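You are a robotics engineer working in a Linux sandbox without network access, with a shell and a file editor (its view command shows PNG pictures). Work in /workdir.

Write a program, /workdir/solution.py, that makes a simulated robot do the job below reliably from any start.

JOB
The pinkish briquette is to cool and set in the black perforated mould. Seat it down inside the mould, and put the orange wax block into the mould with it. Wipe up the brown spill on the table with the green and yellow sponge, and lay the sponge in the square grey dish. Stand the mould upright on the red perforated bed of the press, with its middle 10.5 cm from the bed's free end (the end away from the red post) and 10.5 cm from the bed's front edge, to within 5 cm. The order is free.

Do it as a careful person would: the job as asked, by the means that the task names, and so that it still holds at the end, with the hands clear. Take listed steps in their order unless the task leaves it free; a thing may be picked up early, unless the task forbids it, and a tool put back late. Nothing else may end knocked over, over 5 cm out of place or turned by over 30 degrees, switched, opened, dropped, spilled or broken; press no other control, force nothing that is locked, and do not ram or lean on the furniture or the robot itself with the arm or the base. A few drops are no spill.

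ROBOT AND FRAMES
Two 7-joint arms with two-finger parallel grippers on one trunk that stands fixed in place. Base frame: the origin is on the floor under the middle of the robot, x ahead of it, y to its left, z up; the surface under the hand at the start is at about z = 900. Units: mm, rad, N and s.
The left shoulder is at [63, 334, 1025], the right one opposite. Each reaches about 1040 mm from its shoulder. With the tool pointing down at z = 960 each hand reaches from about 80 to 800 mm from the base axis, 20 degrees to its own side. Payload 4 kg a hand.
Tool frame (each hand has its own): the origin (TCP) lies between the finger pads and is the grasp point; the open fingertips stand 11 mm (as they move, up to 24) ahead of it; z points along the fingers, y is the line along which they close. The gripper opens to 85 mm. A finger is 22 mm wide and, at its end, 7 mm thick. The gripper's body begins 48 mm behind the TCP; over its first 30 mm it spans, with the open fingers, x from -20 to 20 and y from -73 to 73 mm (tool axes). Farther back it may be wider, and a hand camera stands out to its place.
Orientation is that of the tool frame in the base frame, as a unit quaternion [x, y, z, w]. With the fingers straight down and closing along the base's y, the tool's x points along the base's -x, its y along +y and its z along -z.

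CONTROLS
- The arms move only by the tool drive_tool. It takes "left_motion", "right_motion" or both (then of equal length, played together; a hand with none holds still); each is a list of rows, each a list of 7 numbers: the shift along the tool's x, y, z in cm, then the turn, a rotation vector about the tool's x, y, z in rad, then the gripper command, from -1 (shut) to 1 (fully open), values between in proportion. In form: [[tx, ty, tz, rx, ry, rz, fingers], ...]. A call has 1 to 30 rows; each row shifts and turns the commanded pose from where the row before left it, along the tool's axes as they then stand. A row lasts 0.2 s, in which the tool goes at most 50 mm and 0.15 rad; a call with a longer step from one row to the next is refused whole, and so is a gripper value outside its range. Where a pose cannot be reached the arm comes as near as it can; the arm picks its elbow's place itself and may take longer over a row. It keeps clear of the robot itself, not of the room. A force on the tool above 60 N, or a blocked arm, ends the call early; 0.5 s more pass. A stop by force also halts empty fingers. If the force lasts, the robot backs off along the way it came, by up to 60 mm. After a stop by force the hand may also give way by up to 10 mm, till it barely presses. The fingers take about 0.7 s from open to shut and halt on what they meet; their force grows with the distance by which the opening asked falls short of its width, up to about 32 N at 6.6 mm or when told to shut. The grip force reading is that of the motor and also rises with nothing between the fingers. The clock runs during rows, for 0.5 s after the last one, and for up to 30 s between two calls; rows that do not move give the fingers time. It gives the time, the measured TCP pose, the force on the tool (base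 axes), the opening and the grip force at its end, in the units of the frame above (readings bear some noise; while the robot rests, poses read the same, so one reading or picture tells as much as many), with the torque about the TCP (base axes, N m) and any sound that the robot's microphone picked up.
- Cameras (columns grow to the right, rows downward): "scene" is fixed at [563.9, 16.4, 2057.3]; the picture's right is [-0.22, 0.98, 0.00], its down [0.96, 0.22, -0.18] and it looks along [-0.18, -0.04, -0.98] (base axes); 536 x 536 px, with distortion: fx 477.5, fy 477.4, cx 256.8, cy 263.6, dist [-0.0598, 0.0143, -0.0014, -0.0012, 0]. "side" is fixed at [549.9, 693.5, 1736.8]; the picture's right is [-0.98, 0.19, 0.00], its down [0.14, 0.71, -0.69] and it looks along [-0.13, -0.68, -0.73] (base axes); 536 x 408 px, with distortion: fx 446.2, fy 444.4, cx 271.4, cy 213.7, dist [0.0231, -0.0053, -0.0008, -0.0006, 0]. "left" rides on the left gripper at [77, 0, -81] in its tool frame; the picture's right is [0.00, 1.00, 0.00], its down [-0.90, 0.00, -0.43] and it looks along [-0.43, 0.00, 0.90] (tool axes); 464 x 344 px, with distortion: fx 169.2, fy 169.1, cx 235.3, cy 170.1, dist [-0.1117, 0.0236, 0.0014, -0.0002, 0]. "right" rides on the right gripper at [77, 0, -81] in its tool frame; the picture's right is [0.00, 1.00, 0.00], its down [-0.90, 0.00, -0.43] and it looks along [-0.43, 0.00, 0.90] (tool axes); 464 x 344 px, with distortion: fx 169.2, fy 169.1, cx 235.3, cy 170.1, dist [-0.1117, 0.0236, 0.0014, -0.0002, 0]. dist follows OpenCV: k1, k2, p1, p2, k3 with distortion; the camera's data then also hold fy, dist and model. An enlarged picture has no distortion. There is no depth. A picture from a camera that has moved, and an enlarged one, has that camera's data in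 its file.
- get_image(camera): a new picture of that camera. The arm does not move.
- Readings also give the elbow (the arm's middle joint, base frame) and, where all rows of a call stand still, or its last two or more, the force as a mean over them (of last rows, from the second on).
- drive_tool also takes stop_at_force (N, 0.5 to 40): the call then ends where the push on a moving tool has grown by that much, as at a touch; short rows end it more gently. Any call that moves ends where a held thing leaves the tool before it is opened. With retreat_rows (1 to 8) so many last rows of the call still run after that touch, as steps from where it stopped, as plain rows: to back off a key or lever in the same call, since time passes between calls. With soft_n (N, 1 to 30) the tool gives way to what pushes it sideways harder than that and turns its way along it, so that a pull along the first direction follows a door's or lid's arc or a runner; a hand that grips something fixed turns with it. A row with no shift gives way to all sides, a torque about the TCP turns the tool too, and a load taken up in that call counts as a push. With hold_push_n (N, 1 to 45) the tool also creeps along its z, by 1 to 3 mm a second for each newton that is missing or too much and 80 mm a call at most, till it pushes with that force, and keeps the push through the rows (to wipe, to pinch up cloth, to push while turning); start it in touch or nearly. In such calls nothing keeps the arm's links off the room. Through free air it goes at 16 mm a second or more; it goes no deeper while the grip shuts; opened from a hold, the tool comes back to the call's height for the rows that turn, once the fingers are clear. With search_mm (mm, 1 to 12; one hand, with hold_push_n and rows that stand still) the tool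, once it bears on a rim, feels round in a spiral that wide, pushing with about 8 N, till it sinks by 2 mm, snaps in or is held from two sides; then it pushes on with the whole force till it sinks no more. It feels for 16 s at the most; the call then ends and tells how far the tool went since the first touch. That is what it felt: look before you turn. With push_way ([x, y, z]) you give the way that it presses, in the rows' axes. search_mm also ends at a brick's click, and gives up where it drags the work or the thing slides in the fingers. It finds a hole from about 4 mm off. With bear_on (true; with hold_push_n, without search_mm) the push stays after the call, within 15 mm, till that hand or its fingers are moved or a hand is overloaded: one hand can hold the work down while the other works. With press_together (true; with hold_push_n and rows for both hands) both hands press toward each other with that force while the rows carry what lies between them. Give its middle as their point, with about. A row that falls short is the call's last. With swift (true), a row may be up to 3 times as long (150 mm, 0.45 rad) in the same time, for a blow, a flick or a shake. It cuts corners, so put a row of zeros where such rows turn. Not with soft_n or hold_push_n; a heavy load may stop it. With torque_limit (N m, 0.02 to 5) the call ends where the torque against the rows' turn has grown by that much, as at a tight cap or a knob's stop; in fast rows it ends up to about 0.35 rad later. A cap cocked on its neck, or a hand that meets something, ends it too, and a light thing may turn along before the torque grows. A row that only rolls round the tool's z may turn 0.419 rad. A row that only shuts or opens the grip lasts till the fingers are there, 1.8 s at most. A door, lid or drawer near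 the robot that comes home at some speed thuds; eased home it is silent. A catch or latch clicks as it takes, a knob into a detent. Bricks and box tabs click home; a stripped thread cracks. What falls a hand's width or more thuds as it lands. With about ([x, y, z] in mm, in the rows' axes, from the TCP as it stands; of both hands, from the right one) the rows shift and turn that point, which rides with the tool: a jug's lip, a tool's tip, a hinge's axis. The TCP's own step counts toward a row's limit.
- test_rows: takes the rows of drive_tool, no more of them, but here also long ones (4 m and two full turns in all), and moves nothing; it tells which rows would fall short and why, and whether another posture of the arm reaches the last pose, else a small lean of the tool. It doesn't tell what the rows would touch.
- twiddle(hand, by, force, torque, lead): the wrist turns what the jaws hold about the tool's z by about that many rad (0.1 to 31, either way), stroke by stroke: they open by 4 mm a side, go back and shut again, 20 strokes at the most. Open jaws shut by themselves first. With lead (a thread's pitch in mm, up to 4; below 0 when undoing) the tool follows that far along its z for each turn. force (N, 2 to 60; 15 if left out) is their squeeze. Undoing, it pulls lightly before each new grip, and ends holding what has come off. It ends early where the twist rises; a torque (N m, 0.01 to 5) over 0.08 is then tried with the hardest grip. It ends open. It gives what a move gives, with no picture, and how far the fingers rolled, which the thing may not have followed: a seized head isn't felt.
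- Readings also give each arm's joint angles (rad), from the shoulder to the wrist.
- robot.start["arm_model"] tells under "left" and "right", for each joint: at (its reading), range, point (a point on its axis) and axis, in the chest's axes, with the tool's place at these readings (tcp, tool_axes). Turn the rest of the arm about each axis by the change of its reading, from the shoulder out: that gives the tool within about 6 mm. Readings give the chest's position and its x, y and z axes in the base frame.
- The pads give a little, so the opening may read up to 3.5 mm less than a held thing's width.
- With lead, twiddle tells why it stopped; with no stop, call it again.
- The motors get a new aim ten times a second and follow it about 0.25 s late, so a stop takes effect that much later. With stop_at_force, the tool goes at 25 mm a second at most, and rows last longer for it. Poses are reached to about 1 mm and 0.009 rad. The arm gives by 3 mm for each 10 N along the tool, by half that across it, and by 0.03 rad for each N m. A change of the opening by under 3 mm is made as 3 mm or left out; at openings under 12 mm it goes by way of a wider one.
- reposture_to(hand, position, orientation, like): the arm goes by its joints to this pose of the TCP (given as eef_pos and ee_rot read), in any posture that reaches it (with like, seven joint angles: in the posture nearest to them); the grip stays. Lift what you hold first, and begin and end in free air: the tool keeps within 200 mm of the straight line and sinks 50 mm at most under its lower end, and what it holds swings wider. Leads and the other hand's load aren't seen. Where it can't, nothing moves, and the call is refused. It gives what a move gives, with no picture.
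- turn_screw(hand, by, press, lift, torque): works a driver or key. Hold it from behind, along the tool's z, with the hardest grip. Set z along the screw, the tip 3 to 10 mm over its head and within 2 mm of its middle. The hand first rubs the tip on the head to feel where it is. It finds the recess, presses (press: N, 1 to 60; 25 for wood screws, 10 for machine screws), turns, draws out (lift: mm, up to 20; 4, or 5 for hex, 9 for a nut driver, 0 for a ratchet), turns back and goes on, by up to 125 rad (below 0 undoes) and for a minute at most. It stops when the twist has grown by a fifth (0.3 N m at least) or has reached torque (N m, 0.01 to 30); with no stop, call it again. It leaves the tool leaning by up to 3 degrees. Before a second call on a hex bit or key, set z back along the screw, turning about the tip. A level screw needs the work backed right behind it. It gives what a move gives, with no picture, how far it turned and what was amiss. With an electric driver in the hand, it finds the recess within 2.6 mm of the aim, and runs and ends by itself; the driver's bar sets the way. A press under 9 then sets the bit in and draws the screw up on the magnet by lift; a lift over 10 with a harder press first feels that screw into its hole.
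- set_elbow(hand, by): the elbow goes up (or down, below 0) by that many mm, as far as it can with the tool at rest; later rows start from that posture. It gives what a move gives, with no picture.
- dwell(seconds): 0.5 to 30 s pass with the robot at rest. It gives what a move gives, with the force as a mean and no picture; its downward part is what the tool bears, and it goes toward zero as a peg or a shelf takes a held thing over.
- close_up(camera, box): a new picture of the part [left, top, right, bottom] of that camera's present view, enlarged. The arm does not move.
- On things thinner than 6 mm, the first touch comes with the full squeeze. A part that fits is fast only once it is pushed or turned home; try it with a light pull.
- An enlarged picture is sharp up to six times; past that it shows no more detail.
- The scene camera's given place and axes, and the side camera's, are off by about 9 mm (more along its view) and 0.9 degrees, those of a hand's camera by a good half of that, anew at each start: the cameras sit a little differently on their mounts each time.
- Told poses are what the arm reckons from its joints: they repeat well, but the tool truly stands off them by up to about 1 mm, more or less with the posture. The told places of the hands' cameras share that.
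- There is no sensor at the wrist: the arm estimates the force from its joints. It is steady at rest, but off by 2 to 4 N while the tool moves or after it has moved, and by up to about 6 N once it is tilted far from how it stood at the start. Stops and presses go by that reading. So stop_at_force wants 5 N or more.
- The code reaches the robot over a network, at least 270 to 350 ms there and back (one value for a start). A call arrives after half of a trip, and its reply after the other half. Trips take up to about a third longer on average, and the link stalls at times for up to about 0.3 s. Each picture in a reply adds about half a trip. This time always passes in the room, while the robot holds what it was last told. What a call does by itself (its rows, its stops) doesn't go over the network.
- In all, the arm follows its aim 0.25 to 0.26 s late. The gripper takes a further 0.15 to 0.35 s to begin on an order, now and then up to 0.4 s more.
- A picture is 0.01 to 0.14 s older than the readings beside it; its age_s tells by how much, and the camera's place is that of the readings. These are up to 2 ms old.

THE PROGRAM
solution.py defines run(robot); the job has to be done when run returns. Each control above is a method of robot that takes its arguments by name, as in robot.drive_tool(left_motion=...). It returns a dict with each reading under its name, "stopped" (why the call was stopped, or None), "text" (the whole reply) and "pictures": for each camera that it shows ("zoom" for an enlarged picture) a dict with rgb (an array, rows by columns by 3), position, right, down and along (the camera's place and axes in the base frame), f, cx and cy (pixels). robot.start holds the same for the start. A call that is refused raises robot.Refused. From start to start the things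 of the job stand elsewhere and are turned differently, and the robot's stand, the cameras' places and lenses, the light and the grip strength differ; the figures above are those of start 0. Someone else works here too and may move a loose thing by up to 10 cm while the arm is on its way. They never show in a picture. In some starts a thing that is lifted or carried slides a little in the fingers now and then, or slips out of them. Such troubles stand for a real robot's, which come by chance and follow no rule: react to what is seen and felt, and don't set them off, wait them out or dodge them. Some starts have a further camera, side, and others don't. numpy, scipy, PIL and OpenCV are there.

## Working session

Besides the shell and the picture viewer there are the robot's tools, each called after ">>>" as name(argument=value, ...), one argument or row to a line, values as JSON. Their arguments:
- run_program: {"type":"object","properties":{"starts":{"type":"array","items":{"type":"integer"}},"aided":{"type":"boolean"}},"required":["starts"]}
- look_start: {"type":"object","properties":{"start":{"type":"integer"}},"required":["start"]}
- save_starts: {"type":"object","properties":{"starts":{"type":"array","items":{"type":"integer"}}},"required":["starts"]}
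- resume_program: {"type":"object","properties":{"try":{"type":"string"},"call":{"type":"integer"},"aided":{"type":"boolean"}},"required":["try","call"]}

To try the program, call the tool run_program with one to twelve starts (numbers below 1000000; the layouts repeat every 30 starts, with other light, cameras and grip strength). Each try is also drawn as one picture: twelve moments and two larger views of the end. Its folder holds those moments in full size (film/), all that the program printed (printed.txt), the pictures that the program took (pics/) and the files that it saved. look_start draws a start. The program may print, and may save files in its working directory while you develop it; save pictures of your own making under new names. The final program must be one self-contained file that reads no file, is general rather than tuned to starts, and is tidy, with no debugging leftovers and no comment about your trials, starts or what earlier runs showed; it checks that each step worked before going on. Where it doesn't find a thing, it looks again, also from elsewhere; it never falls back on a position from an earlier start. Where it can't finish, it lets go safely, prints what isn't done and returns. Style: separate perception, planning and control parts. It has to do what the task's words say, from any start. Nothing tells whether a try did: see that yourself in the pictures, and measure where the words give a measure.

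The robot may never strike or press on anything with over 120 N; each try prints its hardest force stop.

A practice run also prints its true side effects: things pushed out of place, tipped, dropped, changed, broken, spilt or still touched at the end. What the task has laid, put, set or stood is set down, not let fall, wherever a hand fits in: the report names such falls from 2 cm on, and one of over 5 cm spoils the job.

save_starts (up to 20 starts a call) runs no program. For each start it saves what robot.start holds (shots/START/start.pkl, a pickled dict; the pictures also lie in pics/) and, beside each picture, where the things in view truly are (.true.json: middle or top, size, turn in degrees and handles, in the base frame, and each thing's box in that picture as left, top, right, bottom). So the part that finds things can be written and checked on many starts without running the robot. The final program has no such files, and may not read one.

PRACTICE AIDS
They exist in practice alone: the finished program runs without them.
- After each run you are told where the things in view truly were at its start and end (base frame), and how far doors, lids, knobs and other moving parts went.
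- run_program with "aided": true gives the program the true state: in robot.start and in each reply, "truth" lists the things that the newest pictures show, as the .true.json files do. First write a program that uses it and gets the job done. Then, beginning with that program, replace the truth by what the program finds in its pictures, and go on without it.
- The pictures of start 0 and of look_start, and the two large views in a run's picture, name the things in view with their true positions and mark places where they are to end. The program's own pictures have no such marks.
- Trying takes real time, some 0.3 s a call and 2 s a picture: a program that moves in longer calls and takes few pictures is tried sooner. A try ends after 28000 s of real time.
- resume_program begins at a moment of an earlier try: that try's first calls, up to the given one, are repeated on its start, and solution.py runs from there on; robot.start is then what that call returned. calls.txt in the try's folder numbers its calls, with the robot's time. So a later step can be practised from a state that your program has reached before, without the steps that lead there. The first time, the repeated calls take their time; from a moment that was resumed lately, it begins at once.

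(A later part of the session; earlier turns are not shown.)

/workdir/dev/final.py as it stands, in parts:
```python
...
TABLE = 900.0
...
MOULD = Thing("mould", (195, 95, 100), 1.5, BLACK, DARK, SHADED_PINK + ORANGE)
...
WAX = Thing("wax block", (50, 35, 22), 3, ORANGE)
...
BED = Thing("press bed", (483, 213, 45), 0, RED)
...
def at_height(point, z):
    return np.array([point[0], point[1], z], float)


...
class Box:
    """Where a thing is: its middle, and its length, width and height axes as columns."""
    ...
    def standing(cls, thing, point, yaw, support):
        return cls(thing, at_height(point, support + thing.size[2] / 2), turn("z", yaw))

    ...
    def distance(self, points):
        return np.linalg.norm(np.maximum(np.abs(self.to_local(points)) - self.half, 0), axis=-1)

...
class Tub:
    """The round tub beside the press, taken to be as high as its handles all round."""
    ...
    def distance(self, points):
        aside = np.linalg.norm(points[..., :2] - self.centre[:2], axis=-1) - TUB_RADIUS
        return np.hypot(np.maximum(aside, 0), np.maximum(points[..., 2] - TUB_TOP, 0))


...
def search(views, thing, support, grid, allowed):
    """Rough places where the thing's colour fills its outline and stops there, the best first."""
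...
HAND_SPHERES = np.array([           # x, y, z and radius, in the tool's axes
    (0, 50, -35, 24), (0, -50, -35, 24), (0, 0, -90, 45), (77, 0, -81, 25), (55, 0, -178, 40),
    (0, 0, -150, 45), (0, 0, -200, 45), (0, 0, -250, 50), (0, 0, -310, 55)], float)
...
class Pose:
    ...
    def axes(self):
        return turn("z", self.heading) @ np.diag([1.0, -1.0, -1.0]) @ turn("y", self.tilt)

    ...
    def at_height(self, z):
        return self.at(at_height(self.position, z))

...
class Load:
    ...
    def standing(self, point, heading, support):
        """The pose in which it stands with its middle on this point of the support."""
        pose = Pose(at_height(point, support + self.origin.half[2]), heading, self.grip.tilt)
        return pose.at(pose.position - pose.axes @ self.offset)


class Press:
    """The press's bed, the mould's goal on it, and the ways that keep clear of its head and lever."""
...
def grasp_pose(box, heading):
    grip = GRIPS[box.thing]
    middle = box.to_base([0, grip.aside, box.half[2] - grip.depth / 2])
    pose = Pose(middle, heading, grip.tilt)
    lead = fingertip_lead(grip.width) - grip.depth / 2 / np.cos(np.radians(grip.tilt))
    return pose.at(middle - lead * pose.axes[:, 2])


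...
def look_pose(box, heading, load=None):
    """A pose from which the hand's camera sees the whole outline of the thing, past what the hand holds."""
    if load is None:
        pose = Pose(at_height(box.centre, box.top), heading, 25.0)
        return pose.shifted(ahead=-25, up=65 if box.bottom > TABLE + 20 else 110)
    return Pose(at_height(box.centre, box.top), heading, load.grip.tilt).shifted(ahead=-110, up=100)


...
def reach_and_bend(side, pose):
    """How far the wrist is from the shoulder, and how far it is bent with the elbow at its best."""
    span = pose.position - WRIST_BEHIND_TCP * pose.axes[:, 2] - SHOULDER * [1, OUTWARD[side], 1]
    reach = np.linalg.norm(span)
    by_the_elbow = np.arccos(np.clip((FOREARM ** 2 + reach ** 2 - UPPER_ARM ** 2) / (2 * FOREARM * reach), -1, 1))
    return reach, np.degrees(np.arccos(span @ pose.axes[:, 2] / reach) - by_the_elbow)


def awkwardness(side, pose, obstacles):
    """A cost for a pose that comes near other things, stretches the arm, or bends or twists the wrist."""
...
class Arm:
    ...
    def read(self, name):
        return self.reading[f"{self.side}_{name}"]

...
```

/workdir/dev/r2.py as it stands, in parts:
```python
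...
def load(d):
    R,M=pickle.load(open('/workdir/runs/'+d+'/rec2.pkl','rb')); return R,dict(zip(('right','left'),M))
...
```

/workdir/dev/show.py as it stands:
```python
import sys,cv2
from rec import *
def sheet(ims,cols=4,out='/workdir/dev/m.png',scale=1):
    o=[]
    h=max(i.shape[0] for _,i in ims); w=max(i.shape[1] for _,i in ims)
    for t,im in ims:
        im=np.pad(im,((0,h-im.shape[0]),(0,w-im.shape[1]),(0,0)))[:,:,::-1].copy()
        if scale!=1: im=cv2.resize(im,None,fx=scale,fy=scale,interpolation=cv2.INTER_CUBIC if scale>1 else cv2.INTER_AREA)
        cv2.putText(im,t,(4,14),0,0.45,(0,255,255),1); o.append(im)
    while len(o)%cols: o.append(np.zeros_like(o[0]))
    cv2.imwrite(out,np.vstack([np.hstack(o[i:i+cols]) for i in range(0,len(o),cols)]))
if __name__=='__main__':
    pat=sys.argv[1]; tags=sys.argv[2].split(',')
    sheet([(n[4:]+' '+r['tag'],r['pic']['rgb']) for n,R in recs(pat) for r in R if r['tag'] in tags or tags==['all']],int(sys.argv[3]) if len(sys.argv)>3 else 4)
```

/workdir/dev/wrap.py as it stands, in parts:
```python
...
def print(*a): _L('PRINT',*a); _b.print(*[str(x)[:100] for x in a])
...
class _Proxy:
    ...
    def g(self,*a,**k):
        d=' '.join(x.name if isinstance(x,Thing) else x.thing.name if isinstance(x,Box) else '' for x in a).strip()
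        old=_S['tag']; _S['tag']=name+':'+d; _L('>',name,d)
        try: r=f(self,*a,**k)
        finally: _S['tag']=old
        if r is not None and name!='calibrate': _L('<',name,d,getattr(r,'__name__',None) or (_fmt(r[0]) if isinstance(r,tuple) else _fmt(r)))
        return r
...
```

```bash
cd /workdir; grep -vE 'refine' runs/032_start158/log.txt | cut -c1-260 | head -120
```

```text
> calibrate 
   #1 picture right rec 0
   #2 t=4 r rows 13  p [ 349.7 -225.3 1179.8] h 90 F [-0.2, -1.2, 0.2] open 85.2 0.0 q [ 0.2 -0.1  0.3  1.6 -0.4  1.6  1.6] 
   #3 t=5 r rows 2  p [ 349.9 -225.4 1179.9] h 90 F [-0.3, -1.1, 0.3] open 85.2 0.0 q [ 0.2 -0.1  0.3  1.6 -0.4  1.6  1.6] 
   #4 picture right rec 1
   #5 t=8 r rows 9  p [ 379.8 -224.9 1150. ] h 30 F [-1.1, -1.1, 1.1] open 85.2 0.0 q [0.3 0.1 0.  1.4 0.  1.7 0.2] 
   #6 t=9 r rows 2  p [ 379.8 -225.  1150.2] h 30 F [-1.1, -1.0, 1.0] open 85.2 0.0 q [0.3 0.1 0.  1.4 0.  1.7 0.2] 
   #7 picture right rec 2
   #8 t=14 r rows 15  p [ 349.8 -285.2 1169.8] h -80 F [-0.4, -1.4, 0.3] open 85.2 0.2 q [ 0.3 -0.  -0.1  1.5  0.3  1.7 -1.8] 
   #9 t=15 r rows 2  p [ 349.7 -285.3 1170.1] h -80 F [-0.3, -1.4, 0.4] open 85.2 0.1 q [ 0.3 -0.  -0.1  1.5  0.3  1.7 -1.8] 
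   #10 picture right rec 3
   #11 t=18 r rows 10  p [ 400.4 -224.  1179.5] h -20 F [-0.6, -1.8, 0.8] open 85.2 0.1 q [ 0.6 -0.2 -0.3  2.   0.8  1.2 -1.5] 
   #12 t=19 r rows 2  p [ 400.3 -224.3 1179.6] h -20 F [-0.7, -1.5, 0.8] open 85.2 0.1 q [ 0.6 -0.2 -0.3  2.   0.8  1.2 -1.5] 
   #13 picture right rec 4
   #14 t=22 r rows 5  p [ 419.9 -190.2 1180. ] h 10 F [-0.7, 0.5, 1.2] open 85.2 0.3 q [ 1.2 -0.2  0.5  1.7  0.4  1.2 -0.6] 
   #15 t=23 r rows 2  p [ 420.2 -190.5 1179.9] h 10 F [-0.5, 0.4, 1.2] open 85.2 0.2 q [ 1.2 -0.2  0.5  1.7  0.4  1.2 -0.6] 
   #16 picture right rec 5
   #17 t=27 r rows 12  p [ 279.6 -450.1 1200.5] h 90 F [-1.3, -1.6, 0.7] open 85.2 0.2 q [ 1.4 -0.6  0.8  1.5  0.5  2.   1.1] 
mount [ 4.3  2.5  2.  -0.  -0.  -0.2]
> calibrate 
   #18 picture left rec 6
   #19 t=33 l rows 13  p [ 350.   225.  1180.3] h 270 F [-0.3, -0.5, -0.8] open 85.2 0.0 q [ 0.2 -0.1  0.3  1.6 -0.4  1.6  1.6] 
   #20 t=34 l rows 2  p [ 350.2  224.6 1180.2] h 270 F [-0.2, -0.7, -0.8] open 85.2 0.1 q [ 0.2 -0.1  0.3  1.6 -0.4  1.7  1.6] 
   #21 picture left rec 7
   #22 t=37 l rows 9  p [ 380.1  225.  1150.2] h -30 F [0.2, 1.2, -1.0] open 85.2 0.1 q [0.3 0.1 0.  1.4 0.  1.7 0.2] 
   #23 t=39 l rows 2  p [ 379.9  225.  1150.3] h -30 F [-0.1, 1.3, -0.9] open 85.2 0.0 q [0.3 0.1 0.  1.4 0.  1.7 0.2] 
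   #24 picture left rec 8
   #25 t=43 l rows 15  p [ 349.9  285.5 1169.8] h 80 F [0.0, 0.4, -1.7] open 85.2 0.0 q [ 0.3 -0.  -0.1  1.5  0.3  1.7 -1.8] 
   #26 t=44 l rows 2  p [ 349.8  285.4 1169.7] h 80 F [0.0, 0.7, -1.8] open 85.2 0.1 q [ 0.3 -0.  -0.1  1.5  0.3  1.7 -1.8] 
   #27 picture left rec 9
   #28 t=48 l rows 10  p [ 399.7  224.6 1180. ] h 20 F [-1.2, 1.4, 0.6] open 85.2 0.0 q [ 0.6 -0.2 -0.3  2.   0.8  1.2 -1.5] 
   #29 t=49 l rows 2  p [ 399.7  224.9 1180. ] h 20 F [-1.2, 1.4, 0.7] open 85.2 0.1 q [ 0.6 -0.2 -0.3  2.   0.8  1.2 -1.5] 
   #30 picture left rec 10
   #31 t=51 l rows 5  p [ 420.8  189.7 1180.5] h -10 F [-0.9, 0.9, -1.1] open 85.2 0.0 q [ 1.2 -0.2  0.5  1.7  0.4  1.2 -0.6] 
   #32 t=52 l rows 2  p [ 420.1  190.  1179.7] h -10 F [-0.4, 0.6, -1.1] open 85.2 0.2 q [ 1.2 -0.2  0.5  1.7  0.4  1.2 -0.6] 
   #33 picture left rec 11
   #34 t=56 l rows 12  p [ 279.4  450.3 1200.5] h -90 F [-0.2, 1.1, -1.2] open 85.2 0.0 q [ 1.4 -0.6  0.8  1.5  0.5  2.   1.1] 
mount [ 2.   1.  -5.4 -0.1 -0.4  0.7]
SURVEY bed press bed [675.9  37.2 922.5] yaw 89.6 ERR [0.7 5.6 0. ] -0.4 tilt None goal [675.4 173.7 945. ] tub [ 708.  534. 1085.]
SURVEY mould [333.3  61.6 950. ] yaw 91.4 ERR [ 1.8 -0.4  0. ] -0.6 tilt 0
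SURVEY briquette [390.6 321.6 928.5] yaw 89.7 ERR [ 1.6 -0.6  0.5] -0.3 tilt 0
SURVEY wax block [491.6 250.3 911. ] yaw 88.3 ERR [-0.3  1.6  0. ] -1.7 tilt 0
SURVEY sponge [ 312.9 -290.4  916.5] yaw 39.3 ERR [ 0.5 -1.1  0.5] 0.6 tilt None
SURVEY dish [ 371.2 -434.5  912.5] yaw 14.1 ERR [6.  1.3 0.5] -0.9 tilt 0
> inspect_press 
< inspect_press  stand_the_mould
> stand_the_mould 
> take mould
> hover mould
> find mould
> examine mould
   #35 t=70 l rows 10  p [ 332.6   85.7 1109.9] h -89 F [-1.7, -0.2, 0.4] open 85.2 0.0 q [ 1.8 -0.2  1.2  1.8 -0.2  1.2  1. ] 
   #36 t=71 l rows 2  p [ 332.9   86.2 1110.1] h -88 F [-1.9, 0.1, 0.2] open 85.2 0.0 q [ 1.8 -0.2  1.2  1.8 -0.2  1.2  1. ] 
   #37 picture left rec 12
< examine mould mould [333.   61.7 950. ] yaw 91.5 ERR [ 2.  -0.1  0. ] -0.5 tilt 0
< find mould mould [333.   61.7 950. ] yaw 91.5 ERR [ 2.  -0.1  0. ] -0.5 tilt 0
   #38 t=75 l rows 2  p [ 332.9   86.2 1110.1] h -88 F [-1.9, 0.1, 0.1] open 40.4 0.0 q [ 1.8 -0.2  1.2  1.8 -0.2  1.2  1. ] 
   #39 t=76 l rows 2  p [ 378.8   60.9 1109.8] h -89 F [-1.9, -0.7, -1.0] open 40.4 0.1 q [ 2.2 -0.2  1.7  1.7 -0.3  1.1  1.1] 
   #40 t=79 l rows 2 {'stop_at_force': 12.0} p [ 378.6   61.4 1045.8] h -88 F [-2.1, 0.2, -0.3] open 40.4 0.1 q [ 2.3 -0.3  1.8  1.9 -0.2  0.9  1.2] 
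   #41 t=81 l rows 4  p [ 379.3   61.8 1179.6] h -88 F [-0.6, 0.1, -1.5] open 40.4 0.0 q [ 2.1 -0.2  1.6  1.6 -0.3  1.3  1.1] 
   #42 UNWIND left [-0.8  0.2 -1.4  1.5 -0.2  1.3  1. ] None
   #43 t=96 l rows 4 {'stop_at_force': 12.0} p [ 378.    61.7 1045.6] h -88 F [-1.2, 0.6, 0.1] open 40.4 0.2 q [-0.6  0.3 -1.3  1.9 -0.2  0.9  1.1] 
> lies_still mould
   #44 t=97 l rows 2  p [ 378.    61.8 1045.9] h -88 F [-1.1, 0.6, 0.0] open 40.4 0.1 q [-0.6  0.3 -1.3  1.9 -0.2  0.9  1.1] 
   #45 picture left rec 13
< lies_still mould True
< hover mould mould [333.   61.7 950. ] yaw 91.5 ERR [ 2.  -0.1  0. ] -0.5 tilt 0
> lower 
   #46 t=98 l rows 1  p [ 379.6   62.1 1045.8] h -89 F [-1.5, 0.4, -0.8] open 40.4 0.0 q [-0.6  0.3 -1.3  1.8 -0.1  0.9  1.1] 
   #47 t=103 l rows 18 {'stop_at_force': 8} p [379.3  61.3 975.7] h -89 F [-0.3, -0.4, 0.3] open 40.4 0.0 q [-0.5  0.4 -1.1  2.  -0.1  0.7  1.1] 
   #48 t=105 l rows 2  p [379.7  60.8 975.6] h -88 F [-0.3, -0.2, -0.6] open 4.0 39.3 q [-0.5  0.4 -1.1  2.  -0.1  0.7  1. ] 
   #49 t=106 l rows 2  p [379.7  60.8 975.6] h -88 F [-0.2, -0.2, -0.6] open 4.0 39.3 q [-0.5  0.4 -1.1  2.  -0.1  0.7  1. ] 
   #50 t=107 l rows 2  p [ 379.8   61.6 1000.3] h -88 F [0.1, 0.0, -10.3] open 4.0 39.1 q [-0.6  0.4 -1.2  2.  -0.1  0.7  1.1] 
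> set_down 
   #51 t=109 l rows 3  p [ 380.4   61.2 1057.2] h -88 F [-0.3, -0.1, -9.3] open 4.0 38.6 q [-0.6  0.3 -1.3  1.8 -0.2  0.9  1.1] 
   #52 t=112 l rows 12  p [ 407.2  222.1 1056.2] h -1 F [0.0, 0.6, -9.7] open 4.0 38.9 q [-1.1 -0.5 -1.   2.1 -0.6  0.9  0.4] 
   #53 t=116 l rows 13  p [ 677.8  220.8 1058.7] h -0 F [-1.7, 0.9, -9.8] open 4.0 38.7 q [-2.3 -0.7 -1.9  1.4 -0.8  1.   0.4] 
> lower 
   #54 t=117 l rows 1  p [ 676.8  219.1 1059.2] h -0 F [-0.8, 0.1, -10.0] open 4.0 38.7 q [-2.3 -0.7 -1.9  1.4 -0.8  1.   0.4] 
   #55 t=120 l rows 16 {'stop_at_force': 12} p [ 676.   219.6 1026.4] h -0 F [-0.5, 0.6, -7.5] open 4.0 39.0 q [-2.3 -0.7 -1.9  1.5 -0.9  0.9  0.5] STOP stopped in row 12 (left hand): the force on the tool changed by as much as was asked; the commanded 
> let_go 
   #56 t=122 l rows 2  p [ 676.7  219.2 1026.2] h -0 F [0.0, 0.5, -0.6] open 24.8 0.1 q [-2.3 -0.7 -1.9  1.5 -0.9  0.9  0.5] 
   #57 t=123 l rows 2  p [ 675.5  219.5 1087.6] h -0 F [-1.0, -0.4, 0.2] open 24.8 0.1 q [-2.3 -0.7 -1.9  1.3 -0.8  1.1  0.4] 
   #58 t=125 l rows 2  p [ 675.6  219.3 1087.4] h -0 F [-1.2, -0.4, 0.5] open 85.2 0.1 q [-2.3 -0.7 -1.9  1.3 -0.8  1.1  0.4] 
> inspect_press 
> find mould
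> examine mould
   #59 t=126 l rows 1  p [ 675.9  219.6 1110.1] h -0 F [-1.2, -0.2, -1.1] open 85.2 0.0 q [-2.3 -0.6 -1.9  1.3 -0.8  1.2  0.3] 
   #60 t=128 l rows 2  p [ 649.5  173.3 1109.9] h -0 F [-0.5, 0.5, -1.7] open 85.2 0.2 q [-2.2 -0.7 -1.8  1.2 -0.7  1.3  0.2] 
   #61 t=130 l rows 7  p [ 406.3  175.  1110.1] h -0 F [-0.5, 1.1, -0.1] open 85.2 0.1 q [-1.1 -0.5 -1.1  1.8 -0.5  1.1  0.1] 
   #62 t=131 l rows 2  p [ 406.8  175.3 1179.9] h 0 F [0.6, 0.5, -1.0] open 85.2 0.1 q [-1.1 -0.5 -1.   1.6 -0.4  1.3  0.1] 
   #63 UNWIND left [ 2.1  0.5  2.2  1.7 -0.4  1.4  0.1] None
   #64 t=145 l rows 2 {'stop_at_force': 12.0} p [ 406.1  175.6 1109.6] h -0 F [-1.1, 0.0, -1.1] open 85.2 0.1 q [ 2.1  0.5  2.2  1.9 -0.5  1.2  0.2] 
   #65 t=147 l rows 7  p [ 649.6  174.2 1109.6] h -0 F [-1.0, 1.2, -0.3] open 85.2 0.2 q [ 1.   0.6  1.3  1.2 -0.7  1.2  0.2] 
   #66 t=148 l rows 2  p [ 649.3  174.1 1109.9] h -0 F [-0.7, 1.5, -0.2] open 85.2 0.0 q [ 1.   0.6  1.3  1.2 -0.7  1.2  0.2] 
   #67 picture left rec 14
< examine mould mould [675.9 173.2 995. ] yaw 179.5 ERR [ 0.1 -0.2  0. ] -0.5 tilt 0
< find mould mould [675.9 173.2 995. ] yaw 179.5 ERR [ 0.1 -0.2  0. ] -0.5 tilt 0
   #68 t=150 l rows 2  p [ 649.3  174.1 1109.8] h -0 F [-0.7, 1.5, -0.2] open 85.2 0.1 q [ 1.   0.6  1.3  1.2 -0.7  1.2  0.2] 
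   #69 picture left rec 15
      briq filling 0.00
< inspect_press  insert_the_briquette
> insert_the_briquette 
> take briquette
> hover briquette
> find briquette
> examine briquette
   #70 t=153 l rows 7  p [ 407.1  175.2 1109.8] h -0 F [0.3, 0.8, -0.4] open 85.2 0.0 q [ 2.1  0.5  2.2  1.9 -0.4  1.1  0.1] 
   #71 t=156 l rows 12  p [ 389.7  296.7 1080.4] h 90 F [-0.9, -0.1, -1.2] open 85.2 0.0 q [ 1.4  0.8  2.   1.7 -0.4  1.5 -1. ] 
   #72 t=158 l rows 1 {'stop_at_force': 12.0} p [ 390.4  296.3 1066.9] h 90 F [0.4, 1.0, -0.6] open 85.2 0.0 q [ 1.4  0.8  1.9  1.7 -0.4  1.5 -1. ] 
   #73 t=159 l rows 2  p [ 390.4  296.3 1067. ] h 90 F [0.4, 1.0, -0.6] open 85.2 0.1 q [ 1.4  0.8  1.9  1.7 -0.4  1.5 -1. ] 
   #74 picture left rec 16
< examine briquette briquette [390.4 321.3 928.5] yaw 89.8 ERR [ 1.3 -0.4  0.5] -0.2 tilt 0
< find briquette briquette [390.4 321.3 928.5] yaw 89.8 ERR [ 1.3 -0.4  0.5] -0.2 tilt 0
   #75 t=161 l rows 2  p [ 390.5  319.9 1067.2] h 90 F [-0.3, 1.6, -1.1] open 85.2 0.1 q [ 1.4  0.9  1.9  1.8 -0.3  1.4 -1. ] 
   #76 t=165 l rows 2 {'stop_at_force': 12.0} p [390.1 320.5 992.3] h 90 F [0.1, 0.8, -0.3] open 85.2 0.1 q [ 1.4  1.   1.8  1.9 -0.4  1.3 -1.1] 
> lies_still briquette
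   #77 t=166 l rows 2  p [390.1 320.5 992.6] h 90 F [0.1, 0.8, -0.3] open 85.2 0.0 q [ 1.4  1.   1.8  1.9 -0.4  1.3 -1.1] 
   #78 picture left rec 17
< lies_still briquette True
```

```bash
cd /workdir; grep -vE 'refine' runs/032_start158/log.txt | cut -c1-200 | awk '/add_the_wax$/ && /^>/{p=1} p{print; n++} n>45{exit}'; cat runs/032_start158/printed.txt | head -40; ls runs/032_start158
```

```text
calls.txt
film
film.png
log.txt
pics
printed.txt
rec2.pkl
solution.py
```

```bash
cd /workdir; grep -E 'SURVEY' runs/032_start168/log.txt; grep -vE 'refine' runs/032_start168/log.txt | cut -c1-200 | awk '/add_the_wax$/ && /^>/{p=1} p{print; n++} n>35{exit}'
```

```text
SURVEY bed press bed [676.8  35.  922.5] yaw 89.3 ERR [-1.5  4.7  0. ] -0.7 tilt None goal [677.  171.5 945. ] tub [ 708.  526. 1085.]
SURVEY mould [419.7  79.3 950. ] yaw 89.8 ERR [-0.7  0.3  0. ] -0.2 tilt 0
SURVEY briquette [390.6 319.7 928.5] yaw 89.5 ERR [-0.3 -0.6  0.5] -0.5 tilt 0
SURVEY wax block [491.8 247.9 911. ] yaw 88.8 ERR [2.1 1.8 0. ] -1.2 tilt 0
SURVEY sponge [ 284.7 -329.5  916.5] yaw 29.2 ERR [ 2.2 -0.6  0.5] -0.2 tilt None
SURVEY dish [ 631.3 -451.2  912.5] yaw 44.8 ERR [-8.1  0.5  0.5] 0.8 tilt 0
```

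```bash
cd /workdir; for s in 158 168; do echo == $s; grep -vE 'refine' runs/032_start$s/log.txt | cut -c1-200 | grep -A42 -m1 '^> add_the_wax'; done
```

```text
== 158
> add_the_wax 
> take wax block
> hover wax block
> find wax block
> examine wax block
   #111 t=226 l rows 7  p [ 405.8  174.2 1110.4] h -0 F [-0.4, 0.5, -0.1] open 84.8 0.0 q [ 1.5 -0.2  0.7  1.9  0.5  1.1 -0.9] 
   #112 t=229 l rows 13  p [ 407.2  276.  1080.1] h 268 F [-0.8, 0.2, -0.1] open 84.8 0.1 q [ 2.  -1.   1.1  1.7  0.6  1.5  0.7] 
   #113 t=230 l rows 3  p [ 493.   275.7 1079.6] h 269 F [-1.0, -0.1, -1.3] open 84.8 0.0 q [ 2.2 -1.   1.3  1.5  0.6  1.6  0.8] 
   #114 t=233 l rows 2 {'stop_at_force': 12.0} p [ 492.2  275.6 1032.1] h 268 F [-1.9, -0.1, 0.5] open 84.8 0.1 q [ 2.2 -1.   1.3  1.6  0.7  1.5  0.8] 
   #115 t=236 l rows 4  p [ 493.6  275.3 1180.3] h 268 F [-0.7, 0.1, -0.6] open 84.8 0.0 q [ 2.3 -0.9  1.3  1.2  0.6  1.8  0.9] 
   #116 t=238 l rows 3  p [ 406.5  275.8 1180.6] h 268 F [0.9, 0.5, -1.6] open 84.8 0.2 q [ 2.  -0.8  1.1  1.4  0.5  1.7  0.8] 
   #117 UNWIND left [-1.   0.8 -2.   1.4  0.5  1.7  0.8] None
   #118 t=248 l rows 3  p [ 492.4  275.2 1180.7] h 268 F [-1.3, 0.3, -1.0] open 84.8 0.2 q [-0.8  0.8 -1.8  1.1  0.6  1.8  0.9] 
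   #119 t=255 l rows 4 {'stop_at_force': 12.0} p [ 492.6  275.4 1031.9] h 268 F [-1.4, -0.7, -1.1] open 84.8 0.0 q [-0.9  1.  -1.8  1.5  0.7  1.5  0.9] 
   #120 t=256 l rows 2  p [ 492.9  275.6 1031.9] h 268 F [-1.4, -0.7, -1.3] open 84.8 0.1 q [-0.9  1.  -1.8  1.5  0.7  1.5  0.9] 
   #121 picture left rec 23
< examine wax block wax block [490.  251.4 911. ] yaw 90.9 ERR [-1.4 -0.   0. ] 0.9 tilt 0
< find wax block wax block [490.  251.4 911. ] yaw 90.9 ERR [-1.4 -0.   0. ] 0.9 tilt 0
   #122 t=259 l rows 2  p [ 492.8  275.6 1031.9] h 269 F [-1.2, -0.8, -1.8] open 60.0 0.1 q [-0.9  1.  -1.8  1.5  0.7  1.5  0.8] 
   #123 t=260 l rows 1  p [ 489.8  259.5 1031.5] h -89 F [0.0, 0.5, -1.1] open 60.0 0.0 q [-0.9  1.  -1.8  1.6  0.7  1.4  0.8] 
   #124 t=264 l rows 2 {'stop_at_force': 12.0} p [489.9 259.3 965.7] h -89 F [-1.1, -0.1, -1.1] open 60.0 0.0 q [-0.9  1.1 -1.7  1.7  0.8  1.2  0.8] 
> lies_still wax block
   #125 t=265 l rows 2  p [490.  259.3 966. ] h -89 F [-1.0, 0.0, -1.0] open 60.0 0.1 q [-0.9  1.1 -1.7  1.7  0.8  1.3  0.8] 
   #126 picture left rec 24
< lies_still wax block True
< hover wax block wax block [490.  251.4 911. ] yaw 90.9 ERR [-1.4 -0.   0. ] 0.9 tilt 0
> lower 
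   #127 t=267 l rows 1  p [490.  259.3 965.9] h -89 F [-1.0, -0.1, -1.1] open 60.0 0.2 q [-0.9  1.1 -1.7  1.7  0.8  1.3  0.8] 
   #128 t=269 l rows 10 {'stop_at_force': 8} p [489.7 258.6 929.9] h -89 F [0.2, 0.0, 1.0] open 60.0 0.1 q [-0.9  1.2 -1.6  1.8  0.8  1.2  0.8] 
   >> the left wrist leant on something, up to 11 N
   #129 t=272 l rows 2  p [489.6 258.6 930. ] h -89 F [1.2, 0.1, 3.5] open 35.2 40.7 q [-0.9  1.2 -1.6  1.8  0.8  1.2  0.8] 
   >> the left wrist leant on something, up to 5 N
   #130 t=273 l rows 2  p [489.6 258.6 930. ] h -89 F [-0.2, -0.2, 4.8] open 35.2 41.0 q [-0.9  1.2 -1.6  1.8  0.8  1.2  0.8] 
   >> the left wrist leant on something, up to 4 N
   #131 t=274 l rows 2  p [489.3 258.6 954.9] h -89 F [-2.3, -0.6, -0.9] open 34.8 40.5 q [-0.9  1.1 -1.7  1.7  0.8  1.2  0.8] 
   >> the left wrist leant on something, up to 4 N
   #132 t=276 l rows 2  p [489.6 257.9 987.4] h -89 F [-1.6, -0.2, -1.8] open 34.8 41.5 q [-0.9  1.1 -1.7  1.7  0.7  1.3  0.8] 
   #133 t=277 l rows 4  p [407.4 260.  986.5] h -89 F [-0.5, 0.9, -1.0] open 34.8 41.2 q [-1.1  1.1 -1.8  1.9  0.7  1.2  0.7] 
   #134 t=281 l rows 12  p [406.8 174.5 987.2] h -1 F [-0.2, 1.6, -1.1] open 34.8 41.7 q [-1.5 -0.  -2.1  2.2  0.5  0.5 -1. ] 
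   #135 t=283 l rows 6  p [ 406.4  175.5 1100.5] h -1 F [-0.5, 0.6, -2.2] open 34.8 41.3 q [-1.5  0.2 -2.3  1.9  0.6  1.  -1. ] 
   #136 t=286 l rows 11  p [ 629.2  174.3 1099.1] h -0 F [-0.4, 0.1, -1.0] open 34.8 41.5 q [-2.2 -0.5 -2.2  1.4 -0.4  1.   0.1] 
   #137 t=288 l rows 2  p [ 629.2  174.3 1099.2] h -0 F [-0.4, 0.1, -0.9] open 34.8 40.9 q [-2.2 -0.5 -2.2  1.4 -0.4  1.   0.1] 
   #138 picture left rec 25
== 168
> add_the_wax 
> take wax block
> hover wax block
> find wax block
> examine wax block
   #116 t=222 l rows 7  p [ 407.8  174.2 1110.2] h -1 F [0.2, 0.9, 0.0] open 85.3 0.0 q [ 1.3 -0.2  0.6  1.9  0.4  1.1 -0.8] 
   #117 t=225 l rows 13  p [ 409.7  273.4 1079.7] h 269 F [-1.9, 1.1, 1.0] open 85.3 0.0 q [ 2.  -0.9  1.2  1.7  0.5  1.5  0.8] 
   #118 t=227 l rows 3  p [ 492.8  273.2 1079.5] h 269 F [-2.1, 2.4, 0.0] open 85.3 0.0 q [ 2.2 -0.9  1.4  1.5  0.6  1.5  0.9] 
   #119 t=229 l rows 2 {'stop_at_force': 12.0} p [ 491.2  272.8 1032.9] h 269 F [-0.4, 1.6, 1.7] open 85.3 0.1 q [ 2.2 -1.   1.4  1.6  0.6  1.4  0.9] 
   #120 t=231 l rows 4  p [ 491.8  273.6 1180.7] h 269 F [-0.3, 1.2, -1.4] open 85.3 0.0 q [ 2.3 -0.8  1.3  1.2  0.5  1.8  0.9] 
   #121 t=232 l rows 3  p [ 409.6  273.5 1179.2] h 269 F [0.4, 1.6, 0.4] open 85.3 0.1 q [ 2.  -0.8  1.1  1.4  0.4  1.7  0.8] 
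   #122 UNWIND left [-1.1  0.7 -1.9  1.4  0.4  1.7  0.9] None
   #123 t=243 l rows 3  p [ 491.6  271.7 1179. ] h 269 F [-2.1, 1.9, 0.1] open 85.3 0.1 q [-0.8  0.8 -1.8  1.1  0.5  1.8  0.9] 
   #124 t=249 l rows 4 {'stop_at_force': 12.0} p [ 492.7  273.6 1032.3] h 269 F [-0.8, 1.5, 1.2] open 85.3 0.1 q [-0.9  1.  -1.7  1.5  0.6  1.4  0.9] 
   #125 t=251 l rows 2  p [ 492.6  273.5 1032.7] h 269 F [-0.8, 1.5, 1.3] open 85.3 0.1 q [-0.9  1.  -1.7  1.5  0.6  1.4  0.9] 
   #126 picture left rec 23
< examine wax block wax block [490.7 249.4 911. ] yaw 90.4 ERR [0.6 0.7 0. ] 0.4 tilt 0
< find wax block wax block [490.7 249.4 911. ] yaw 90.4 ERR [0.6 0.7 0. ] 0.4 tilt 0
   #127 t=253 l rows 2  p [ 492.6  273.5 1032.6] h 269 F [-0.9, 1.5, 1.3] open 60.5 0.1 q [-0.9  1.  -1.7  1.5  0.6  1.4  0.9] 
   #128 t=254 l rows 1  p [ 491.2  257.5 1032.9] h -90 F [-0.9, 3.0, -1.2] open 60.5 0.2 q [-0.9  1.  -1.7  1.6  0.6  1.4  0.9] 
   #129 t=257 l rows 2 {'stop_at_force': 12.0} p [490.6 257.1 965.6] h -89 F [-1.2, 1.1, 2.0] open 60.5 0.2 q [-0.9  1.1 -1.6  1.7  0.7  1.2  0.9] 
> lies_still wax block
   #130 t=258 l rows 2  p [490.7 257.  965.9] h -89 F [-1.1, 0.9, 2.0] open 60.5 0.0 q [-0.9  1.1 -1.6  1.7  0.7  1.2  0.9] 
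   #131 picture left rec 24
< lies_still wax block True
< hover wax block wax block [490.7 249.4 911. ] yaw 90.4 ERR [0.6 0.7 0. ] 0.4 tilt 0
> lower 
   #132 t=260 l rows 1  p [490.7 256.9 965.9] h -90 F [-0.8, 1.2, 1.9] open 60.5 0.2 q [-0.9  1.1 -1.6  1.7  0.7  1.2  0.9] 
   #133 t=263 l rows 10 {'stop_at_force': 8} p [490.  256.  928.7] h -89 F [-0.9, 2.9, 1.4] open 60.5 0.1 q [-0.9  1.1 -1.6  1.8  0.7  1.1  0.8] 
   >> the left wrist leant on something, up to 6 N
   #134 t=265 l rows 2  p [490.6 256.4 931.3] h -89 F [-0.5, 3.1, 2.9] open 34.8 30.7 q [-0.9  1.1 -1.6  1.8  0.7  1.1  0.8] 
   >> the left wrist leant on something, up to 6 N
   #135 t=266 l rows 2  p [490.6 256.4 931.3] h -89 F [-1.0, 3.2, 3.0] open 34.8 31.1 q [-0.9  1.1 -1.6  1.8  0.7  1.1  0.8] 
   >> the left wrist leant on something, up to 4 N
   #136 t=267 l rows 2  p [490.1 257.2 955.4] h -89 F [0.1, 2.4, -1.3] open 34.8 30.8 q [-0.9  1.1 -1.6  1.7  0.7  1.2  0.9] 
   #137 t=268 l rows 2  p [490.7 256.9 986.8] h -89 F [-0.9, 2.8, -1.3] open 34.8 30.7 q [-0.9  1.1 -1.7  1.7  0.7  1.3  0.9] 
   #138 t=270 l rows 4  p [408.7 258.6 987.3] h -89 F [0.6, 1.5, 0.0] open 34.8 30.7 q [-1.1  1.  -1.8  1.9  0.6  1.2  0.8] 
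   #139 t=273 l rows 12  p [409.  174.2 987.3] h -1 F [-1.1, 1.9, -0.1] open 34.8 30.9 q [-1.6 -0.  -2.2  2.2  0.5  0.5 -1. ] 
   #140 t=276 l rows 6  p [ 408.   174.7 1099.4] h -1 F [-1.3, 2.2, -0.4] open 34.8 30.2 q [-1.5  0.2 -2.3  1.9  0.6  1.  -1. ] 
   #141 t=278 l rows 11  p [ 630.3  172.7 1096.7] h -1 F [-2.0, 1.1, 0.1] open 34.8 30.9 q [-2.2 -0.5 -2.2  1.4 -0.4  1.   0.1] 
   #142 t=280 l rows 2  p [ 630.1  171.9 1097. ] h -1 F [-1.4, 1.4, -0.1] open 34.8 30.6 q [-2.2 -0.5 -2.2  1.4 -0.4  1.   0.1] 
   #143 picture left rec 25
      mould filling 0.98
```

View /workdir/runs/032_start158/film.png

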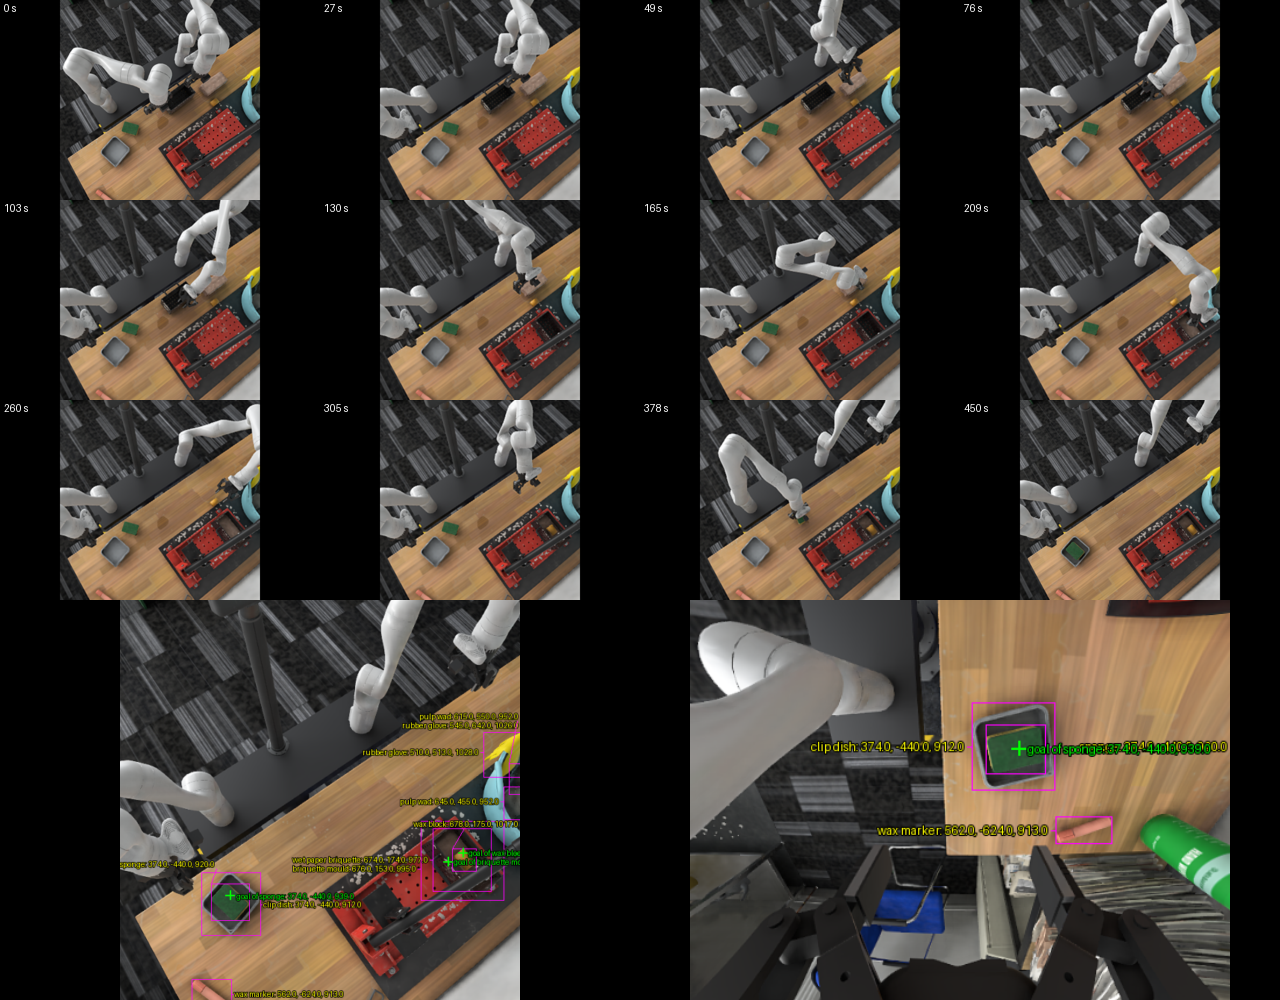

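```bash
cd /workdir; grep -c 'leant' runs/0{27,28,29,30,31,32}_*/log.txt | grep -v ':0'; echo; grep -h '>>' runs/0{30,31,32}_*/log.txt | sed -E 's/[0-9]+(\.[0-9]+)?/N/g' | sort | uniq -c | sort -rn | head -30; cat dev/t26.py; cat dev/t25.py | head -60
```

```text
runs/032_start158/log.txt:4
runs/032_start168/log.txt:3

      7    >> the left wrist leant on something, up to N N
from r2 import *
import importlib.util,re
from scipy.spatial import cKDTree
src=''.join(open('src_bak2/'+n).read() for n in('a_head.py','b_perception.py','c_planning.py'))
O=types.ModuleType('O'); sys.modules['O']=O; exec(src,O.__dict__)
done=set()
for pat in('029_*','027_*','023_*','016_*'):
    for name,R,C in runs(pat):
        k=int(name.split('start')[1])%30
        if k in done: continue
        done.add(k); vs=[view(C,r) for r in R[:12]]; tub=F.find_tub(vs); cloud=cKDTree(O.find_tub(vs))
        log=open('/workdir/runs/'+name+'/log.txt').read(); P={}
        def get(nm,th,M):
            m=re.search(r'< examine %s [a-z ]+\[\s*([-\d.]+)\s+([-\d.]+)\s+[\d.]+\s*\] yaw ([-\d.]+)'%nm,log); return M.Box.standing(getattr(M,th),(float(m[1]),float(m[2])),float(m[3]),900)
        m=re.search(r'SURVEY bed press bed \[\s*([-\d.]+)\s+([-\d.]+)\s+[\d.]+\s*\] yaw ([-\d.]+)',log); row=[]
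        things=(('mould','MOULD','left'),('briquette','BRIQUETTE','left'),('wax block','WAX','left'),('sponge','SPONGE','right'))
        for i,(nm,th,side) in enumerate(things):
            hs=[]
            for M in(O,F):
                head=M.Press(M.Box.standing(M.BED,(float(m[1]),float(m[2])),float(m[3]),900)).head
                oth=[get(a,b,M) for a,b,_ in things[i+1:]]+[get('dish','DISH',M),head]; b=get(nm,th,M)
                hs.append(M.choose_heading(side,b,None,oth,cloud) if M is O else M.choose_heading(side,b,None,oth+[tub]))
            row.append('%s %4.0f%s'%(nm[:3],hs[0],'      ' if abs(hs[0]-hs[1])<1 else '->%4.0f'%hs[1]))
        print('%2d'%k,*row,tub.centre)
import final as F, numpy as np, collections
from final import *
np.set_printoptions(precision=0,suppress=True,linewidth=170)
rng=np.random.default_rng(0)
def scene(push):
    bx,by=rng.choice([680,730,780]),rng.choice([105,155,205])
    bed=Box(BED,np.array([bx,by-118.5,922.5]),turn('z',90)); press=Press(bed)
    tub=Tub(np.array([bx-5,by+365,1085.])); seen=Tub(tub.centre+[*rng.uniform(-30,30,2),0])
    P={}
    for th,lo,hi in((WAX,(bx-190,by+95),(bx-190,by+95)),(BRIQUETTE,(bx-420,by+130),(bx-280,by+230)),(MOULD,(bx-400,by-130),(bx-240,by-20)),(DISH,(430,-500),(730,-360)),(SPONGE,(270,-420),(570,-100))):
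        for _ in range(300):
            c=rng.uniform(lo,hi)
            if push: a=rng.uniform(0,6.3); c=c+rng.uniform(30,100)*np.array([np.cos(a),np.sin(a)])
            b=Box.standing(th,c,0 if th is WAX else rng.uniform(-180,180),900)
            pts=b.to_base(np.array([(x,y,-1) for x in np.linspace(-1,1,7) for y in np.linspace(-1,1,5)])*b.half)
            if pts[:,0].min()>bx-480 and not any(o.covers(pts,8).any() for o in [bed,*P.values()]) and tub.distance(pts).min()>0: P[th]=b; break
        else: return scene(push)
    return press,tub,seen,P
for push in(0,1):
  bad=collections.defaultdict(list); N=600
  for _ in range(N):
    press,tub,seen,P=scene(push)
    for th,side in((MOULD,'left'),(BRIQUETTE,'left'),(WAX,'left'),(SPONGE,'right')):
        b=P[th]; gone={MOULD:[],BRIQUETTE:[MOULD],WAX:[MOULD,BRIQUETTE],SPONGE:[MOULD,BRIQUETTE,WAX]}[th]
        oth=[o for t,o in P.items() if t is not th and t not in gone]+[press.head]
        h=choose_heading(side,b,None,oth+[seen]); l=look_pose(b,h); g=grasp_pose(b,h)
        ps=[l,g.at_height(l.height),g]; rb=np.array([reach_and_bend(side,p) for p in ps])
        gap=min(np.min([o.distance(p.position+HAND_SPHERES[:,:3]@p.axes.T)-HAND_SPHERES[:,3] for o in oth+[tub]]) for p in ps)
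        if rb[:,0].max()>725 or rb[:,1].max()>114: bad[th.name+' reach'].append((*b.centre[:2],h,*rb.max(0),gap))
        if gap<0: bad[th.name+' gap'].append((*b.centre[:2],h,*rb.max(0),gap))
        if abs(h)>140: bad[th.name+' twist'].append((*b.centre[:2],h,*rb.max(0),gap))
  print('push',push)
  for k,v in bad.items(): print(k,len(v),'of',N); print(np.array(v)[:6])grep: runs/028_*/log.txt: No such file or directory
```

```bash
cd /workdir/dev; cat > t29.py <<'EOF'
exec(open('final.py').read())
np.set_printoptions(precision=1, suppress=True, linewidth=200)
bed=Box.standing(BED,(675.9,37.2),89.6,TABLE); press=Press(bed); tub=Tub(np.array([708,534,1085.]))
mould=Box.standing(MOULD,(675.9,173.2),179.5,bed.top)
wax=Box.standing(WAX,(490,251.4),90.9,TABLE)
obs=[mould,press.head,tub]
for h in (90.9,-89.1):
    lp=look_pose(wax,h); g=grasp_pose(wax,h)
    for nm,p in (('look',lp),('corner',g.at_height(lp.height)),('grasp',g)):
        c=p.position+HAND_SPHERES[:,:3]@p.axes.T
        print(h,nm,[ (o.distance(c)-HAND_SPHERES[:,3]).min().round() for o in obs],np.round(reach_and_bend('left',p)),round(awkwardness('left',p,obs)), 'wrist',c[-1])
EOF
python3 t29.py; python3 - <<'EOF'
import json,glob
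for f in sorted(glob.glob('/workdir/shots/8/pics/*.true.json'))[:1]+sorted(glob.glob('/workdir/shots/8/pics/*side*.true.json')):
    for t in json.load(open(f)) if isinstance(json.load(open(f)),list) else json.load(open(f)).get('things',[]):
        if any(k in t['name'] for k in('tub','glove','bucket','wax')): print({k:v for k,v in t.items() if k!='box'})
EOF
```

```text
90.9 look [np.float64(18.0), np.float64(154.0), np.float64(124.0)] [569.  83.] 25 wrist [ 492.5   95.4 1313. ]
90.9 corner [np.float64(18.0), np.float64(148.0), np.float64(118.0)] [566.  83.] 25 wrist [ 492.6   88.7 1300.5]
90.9 grasp [np.float64(15.0), np.float64(101.0), np.float64(118.0)] [524.  68.] 37 wrist [ 492.6   88.7 1197.8]
-89.1 look [np.float64(59.0), np.float64(270.0), np.float64(52.0)] [518.  70.] 6 wrist [ 487.5  407.4 1313. ]
-89.1 corner [np.float64(46.0), np.float64(262.0), np.float64(54.0)] [512.  67.] 7 wrist [ 487.4  414.1 1300.5]
-89.1 grasp [np.float64(44.0), np.float64(262.0), np.float64(17.0)] [465.  52.] 34 wrist [ 487.4  414.1 1197.8]
{'name': 'wax block', 'centre': [490.0, 250.0, 911.0], 'size': [50.0, 35.0, 22.0], 'yaw': -90.0, 'tilt': 0, 'foot_top_z': [900.0, 922.0]}
{'name': 'rubber glove', 'centre': [510.0, 513.0, 1028.0], 'corners': [[561.0, 475.0, 974.0], [547.0, 567.0, 973.0], [474.0, 558.0, 975.0], [505.0, 447.0, 1063.0]], 'top_z': 1084.0, 'own_corners': [[547.0, 567.0, 973.0], [555.0, 469.0, 973.0], [485.0, 480.0, 952.0], [474.0, 558.0, 975.0]], 'lies_open': 0.35}
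{'name': 'wax block', 'centre': [490.0, 250.0, 911.0], 'size': [50.0, 35.0, 22.0], 'yaw': -90.0, 'tilt': 0, 'foot_top_z': [900.0, 922.0]}
{'name': 'rubber glove', 'centre': [510.0, 513.0, 1028.0], 'corners': [[561.0, 475.0, 974.0], [547.0, 567.0, 973.0], [474.0, 558.0, 975.0], [505.0, 447.0, 1063.0]], 'top_z': 1084.0, 'own_corners': [[547.0, 567.0, 973.0], [555.0, 469.0, 973.0], [485.0, 480.0, 952.0], [474.0, 558.0, 975.0]], 'lies_open': 0.35}
```

```bash
cd /workdir; grep -h 'SURVEY bed' runs/03[012]_*/log.txt | python3 -c "
import sys,re,numpy as np
rows=[]
for l in sys.stdin:
    g=re.search(r'goal \[\s*([-\d.]+)\s+([-\d.]+)',l); t=re.search(r'tub \[\s*([-\d.]+)\s+([-\d.]+)',l)
    if t: rows.append([float(g[1]),float(g[2]),float(t[1])-float(g[1]),float(t[2])-float(g[2])])
    else: print('no tub',l)
r=np.array(rows); np.set_printoptions(precision=0,suppress=True); print(r[np.lexsort((r[:,1].round(-1),r[:,0].round(-1)))])
"; cat dev/r2.py
```

```text
[[675. 174.  -7. 328.]
 [675. 173.  17. 345.]
 [675. 174.  17. 344.]
 [675. 173.  17. 345.]
 [676. 174.  16. 344.]
 [675. 173.   9. 337.]
 [675. 174.  33. 360.]
 [677. 172.  31. 354.]
 [724. 124.  16. 346.]
 [724. 176.   8. 342.]
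 [724. 175.  -8. 335.]
 [725. 226.   7. 340.]
 [727. 124.  13. 346.]
 [727. 123.  13. 347.]
 [726. 124. -10. 338.]
 [727. 124.   5. 346.]
 [726. 126.   6. 344.]
 [726. 172.  14. 346.]
 [725. 173.  15. 345.]
 [726. 172.  22. 346.]
 [726. 174.  14. 344.]
 [725. 175.  15. 343.]
 [728. 223.   4. 335.]
 [727. 224. -11. 326.]
 [725. 224.  15. 342.]
 [726. 224.  14. 342.]
 [726. 223.   6. 335.]
 [726. 225.  14. 341.]
 [778. 173.  18. 345.]
 [776. 173. -20. 329.]
 [776. 172. -12. 330.]
 [778. 173.   2. 337.]
 [776. 174. -20. 328.]
 [777. 173.  -5. 337.]
 [779. 174. -15. 336.]
 [777. 224.  -5. 334.]]
import pickle,glob,sys,types,cv2,numpy as np
import final as F
from show import sheet
from off import truebox,tr,KEY,err,paint
np.set_printoptions(precision=1,suppress=True,linewidth=170)
def load(d):
    R,M=pickle.load(open('/workdir/runs/'+d+'/rec2.pkl','rb')); return R,dict(zip(('right','left'),M))
def runs(pat):
    for d in sorted(glob.glob('/workdir/runs/'+pat+'/rec2.pkl')): yield (d.split('/')[-2],*load(d.split('/')[-2]))
def view(C,r):
    if r['cam'] in C: return F.View(r['pic'],F.Tool(r['p'],r['R'],r['open']),*C[r['cam']])
    return F.View(r['pic'])
def panel(v,boxes=(),k=1.5):
    im=cv2.resize((255*(v.rgb/255.)**.65).astype(np.uint8),None,fx=k,fy=k,interpolation=cv2.INTER_CUBIC)
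    h=cv2.resize(v.seen,im.shape[1::-1])<.5; im[h,1]=np.minimum(im[h,1].astype(int)+25,255)
    for B,col in boxes:
        if B is not None:
            for p in F.silhouette(v,B)[1]: cv2.circle(im,tuple(np.round((p+.5)*k-.5).astype(int).tolist()),1,col,-1)
    return im
if __name__=='__main__':
    R,C=load(sys.argv[1]); ims=[]
    for i in map(int,sys.argv[2].split(',')):
        v=view(C,R[i]); ims.append(('%d %s'%(i,R[i]['tag']),panel(v,k=1.25)))
        if len(sys.argv)>3: ims.append(('',cv2.resize(paint(v),None,fx=1.25,fy=1.25)))
    sheet(ims,min(len(ims),3 if len(sys.argv)<4 else 2))
```

```bash
cd /workdir; ls runs/032_start158/film; ls shots/8/pics
```

```text
00_0s.png
01_27s.png
02_49s.png
03_76s.png
04_103s.png
05_130s.png
06_165s.png
07_209s.png
08_260s.png
09_305s.png
10_378s.png
11_450s.png
000_left.json
000_left.png
000_left.true.json
000_right.json
000_right.png
000_right.true.json
000_scene.json
000_scene.png
000_scene.true.json
000_side.json
000_side.png
000_side.true.json
```

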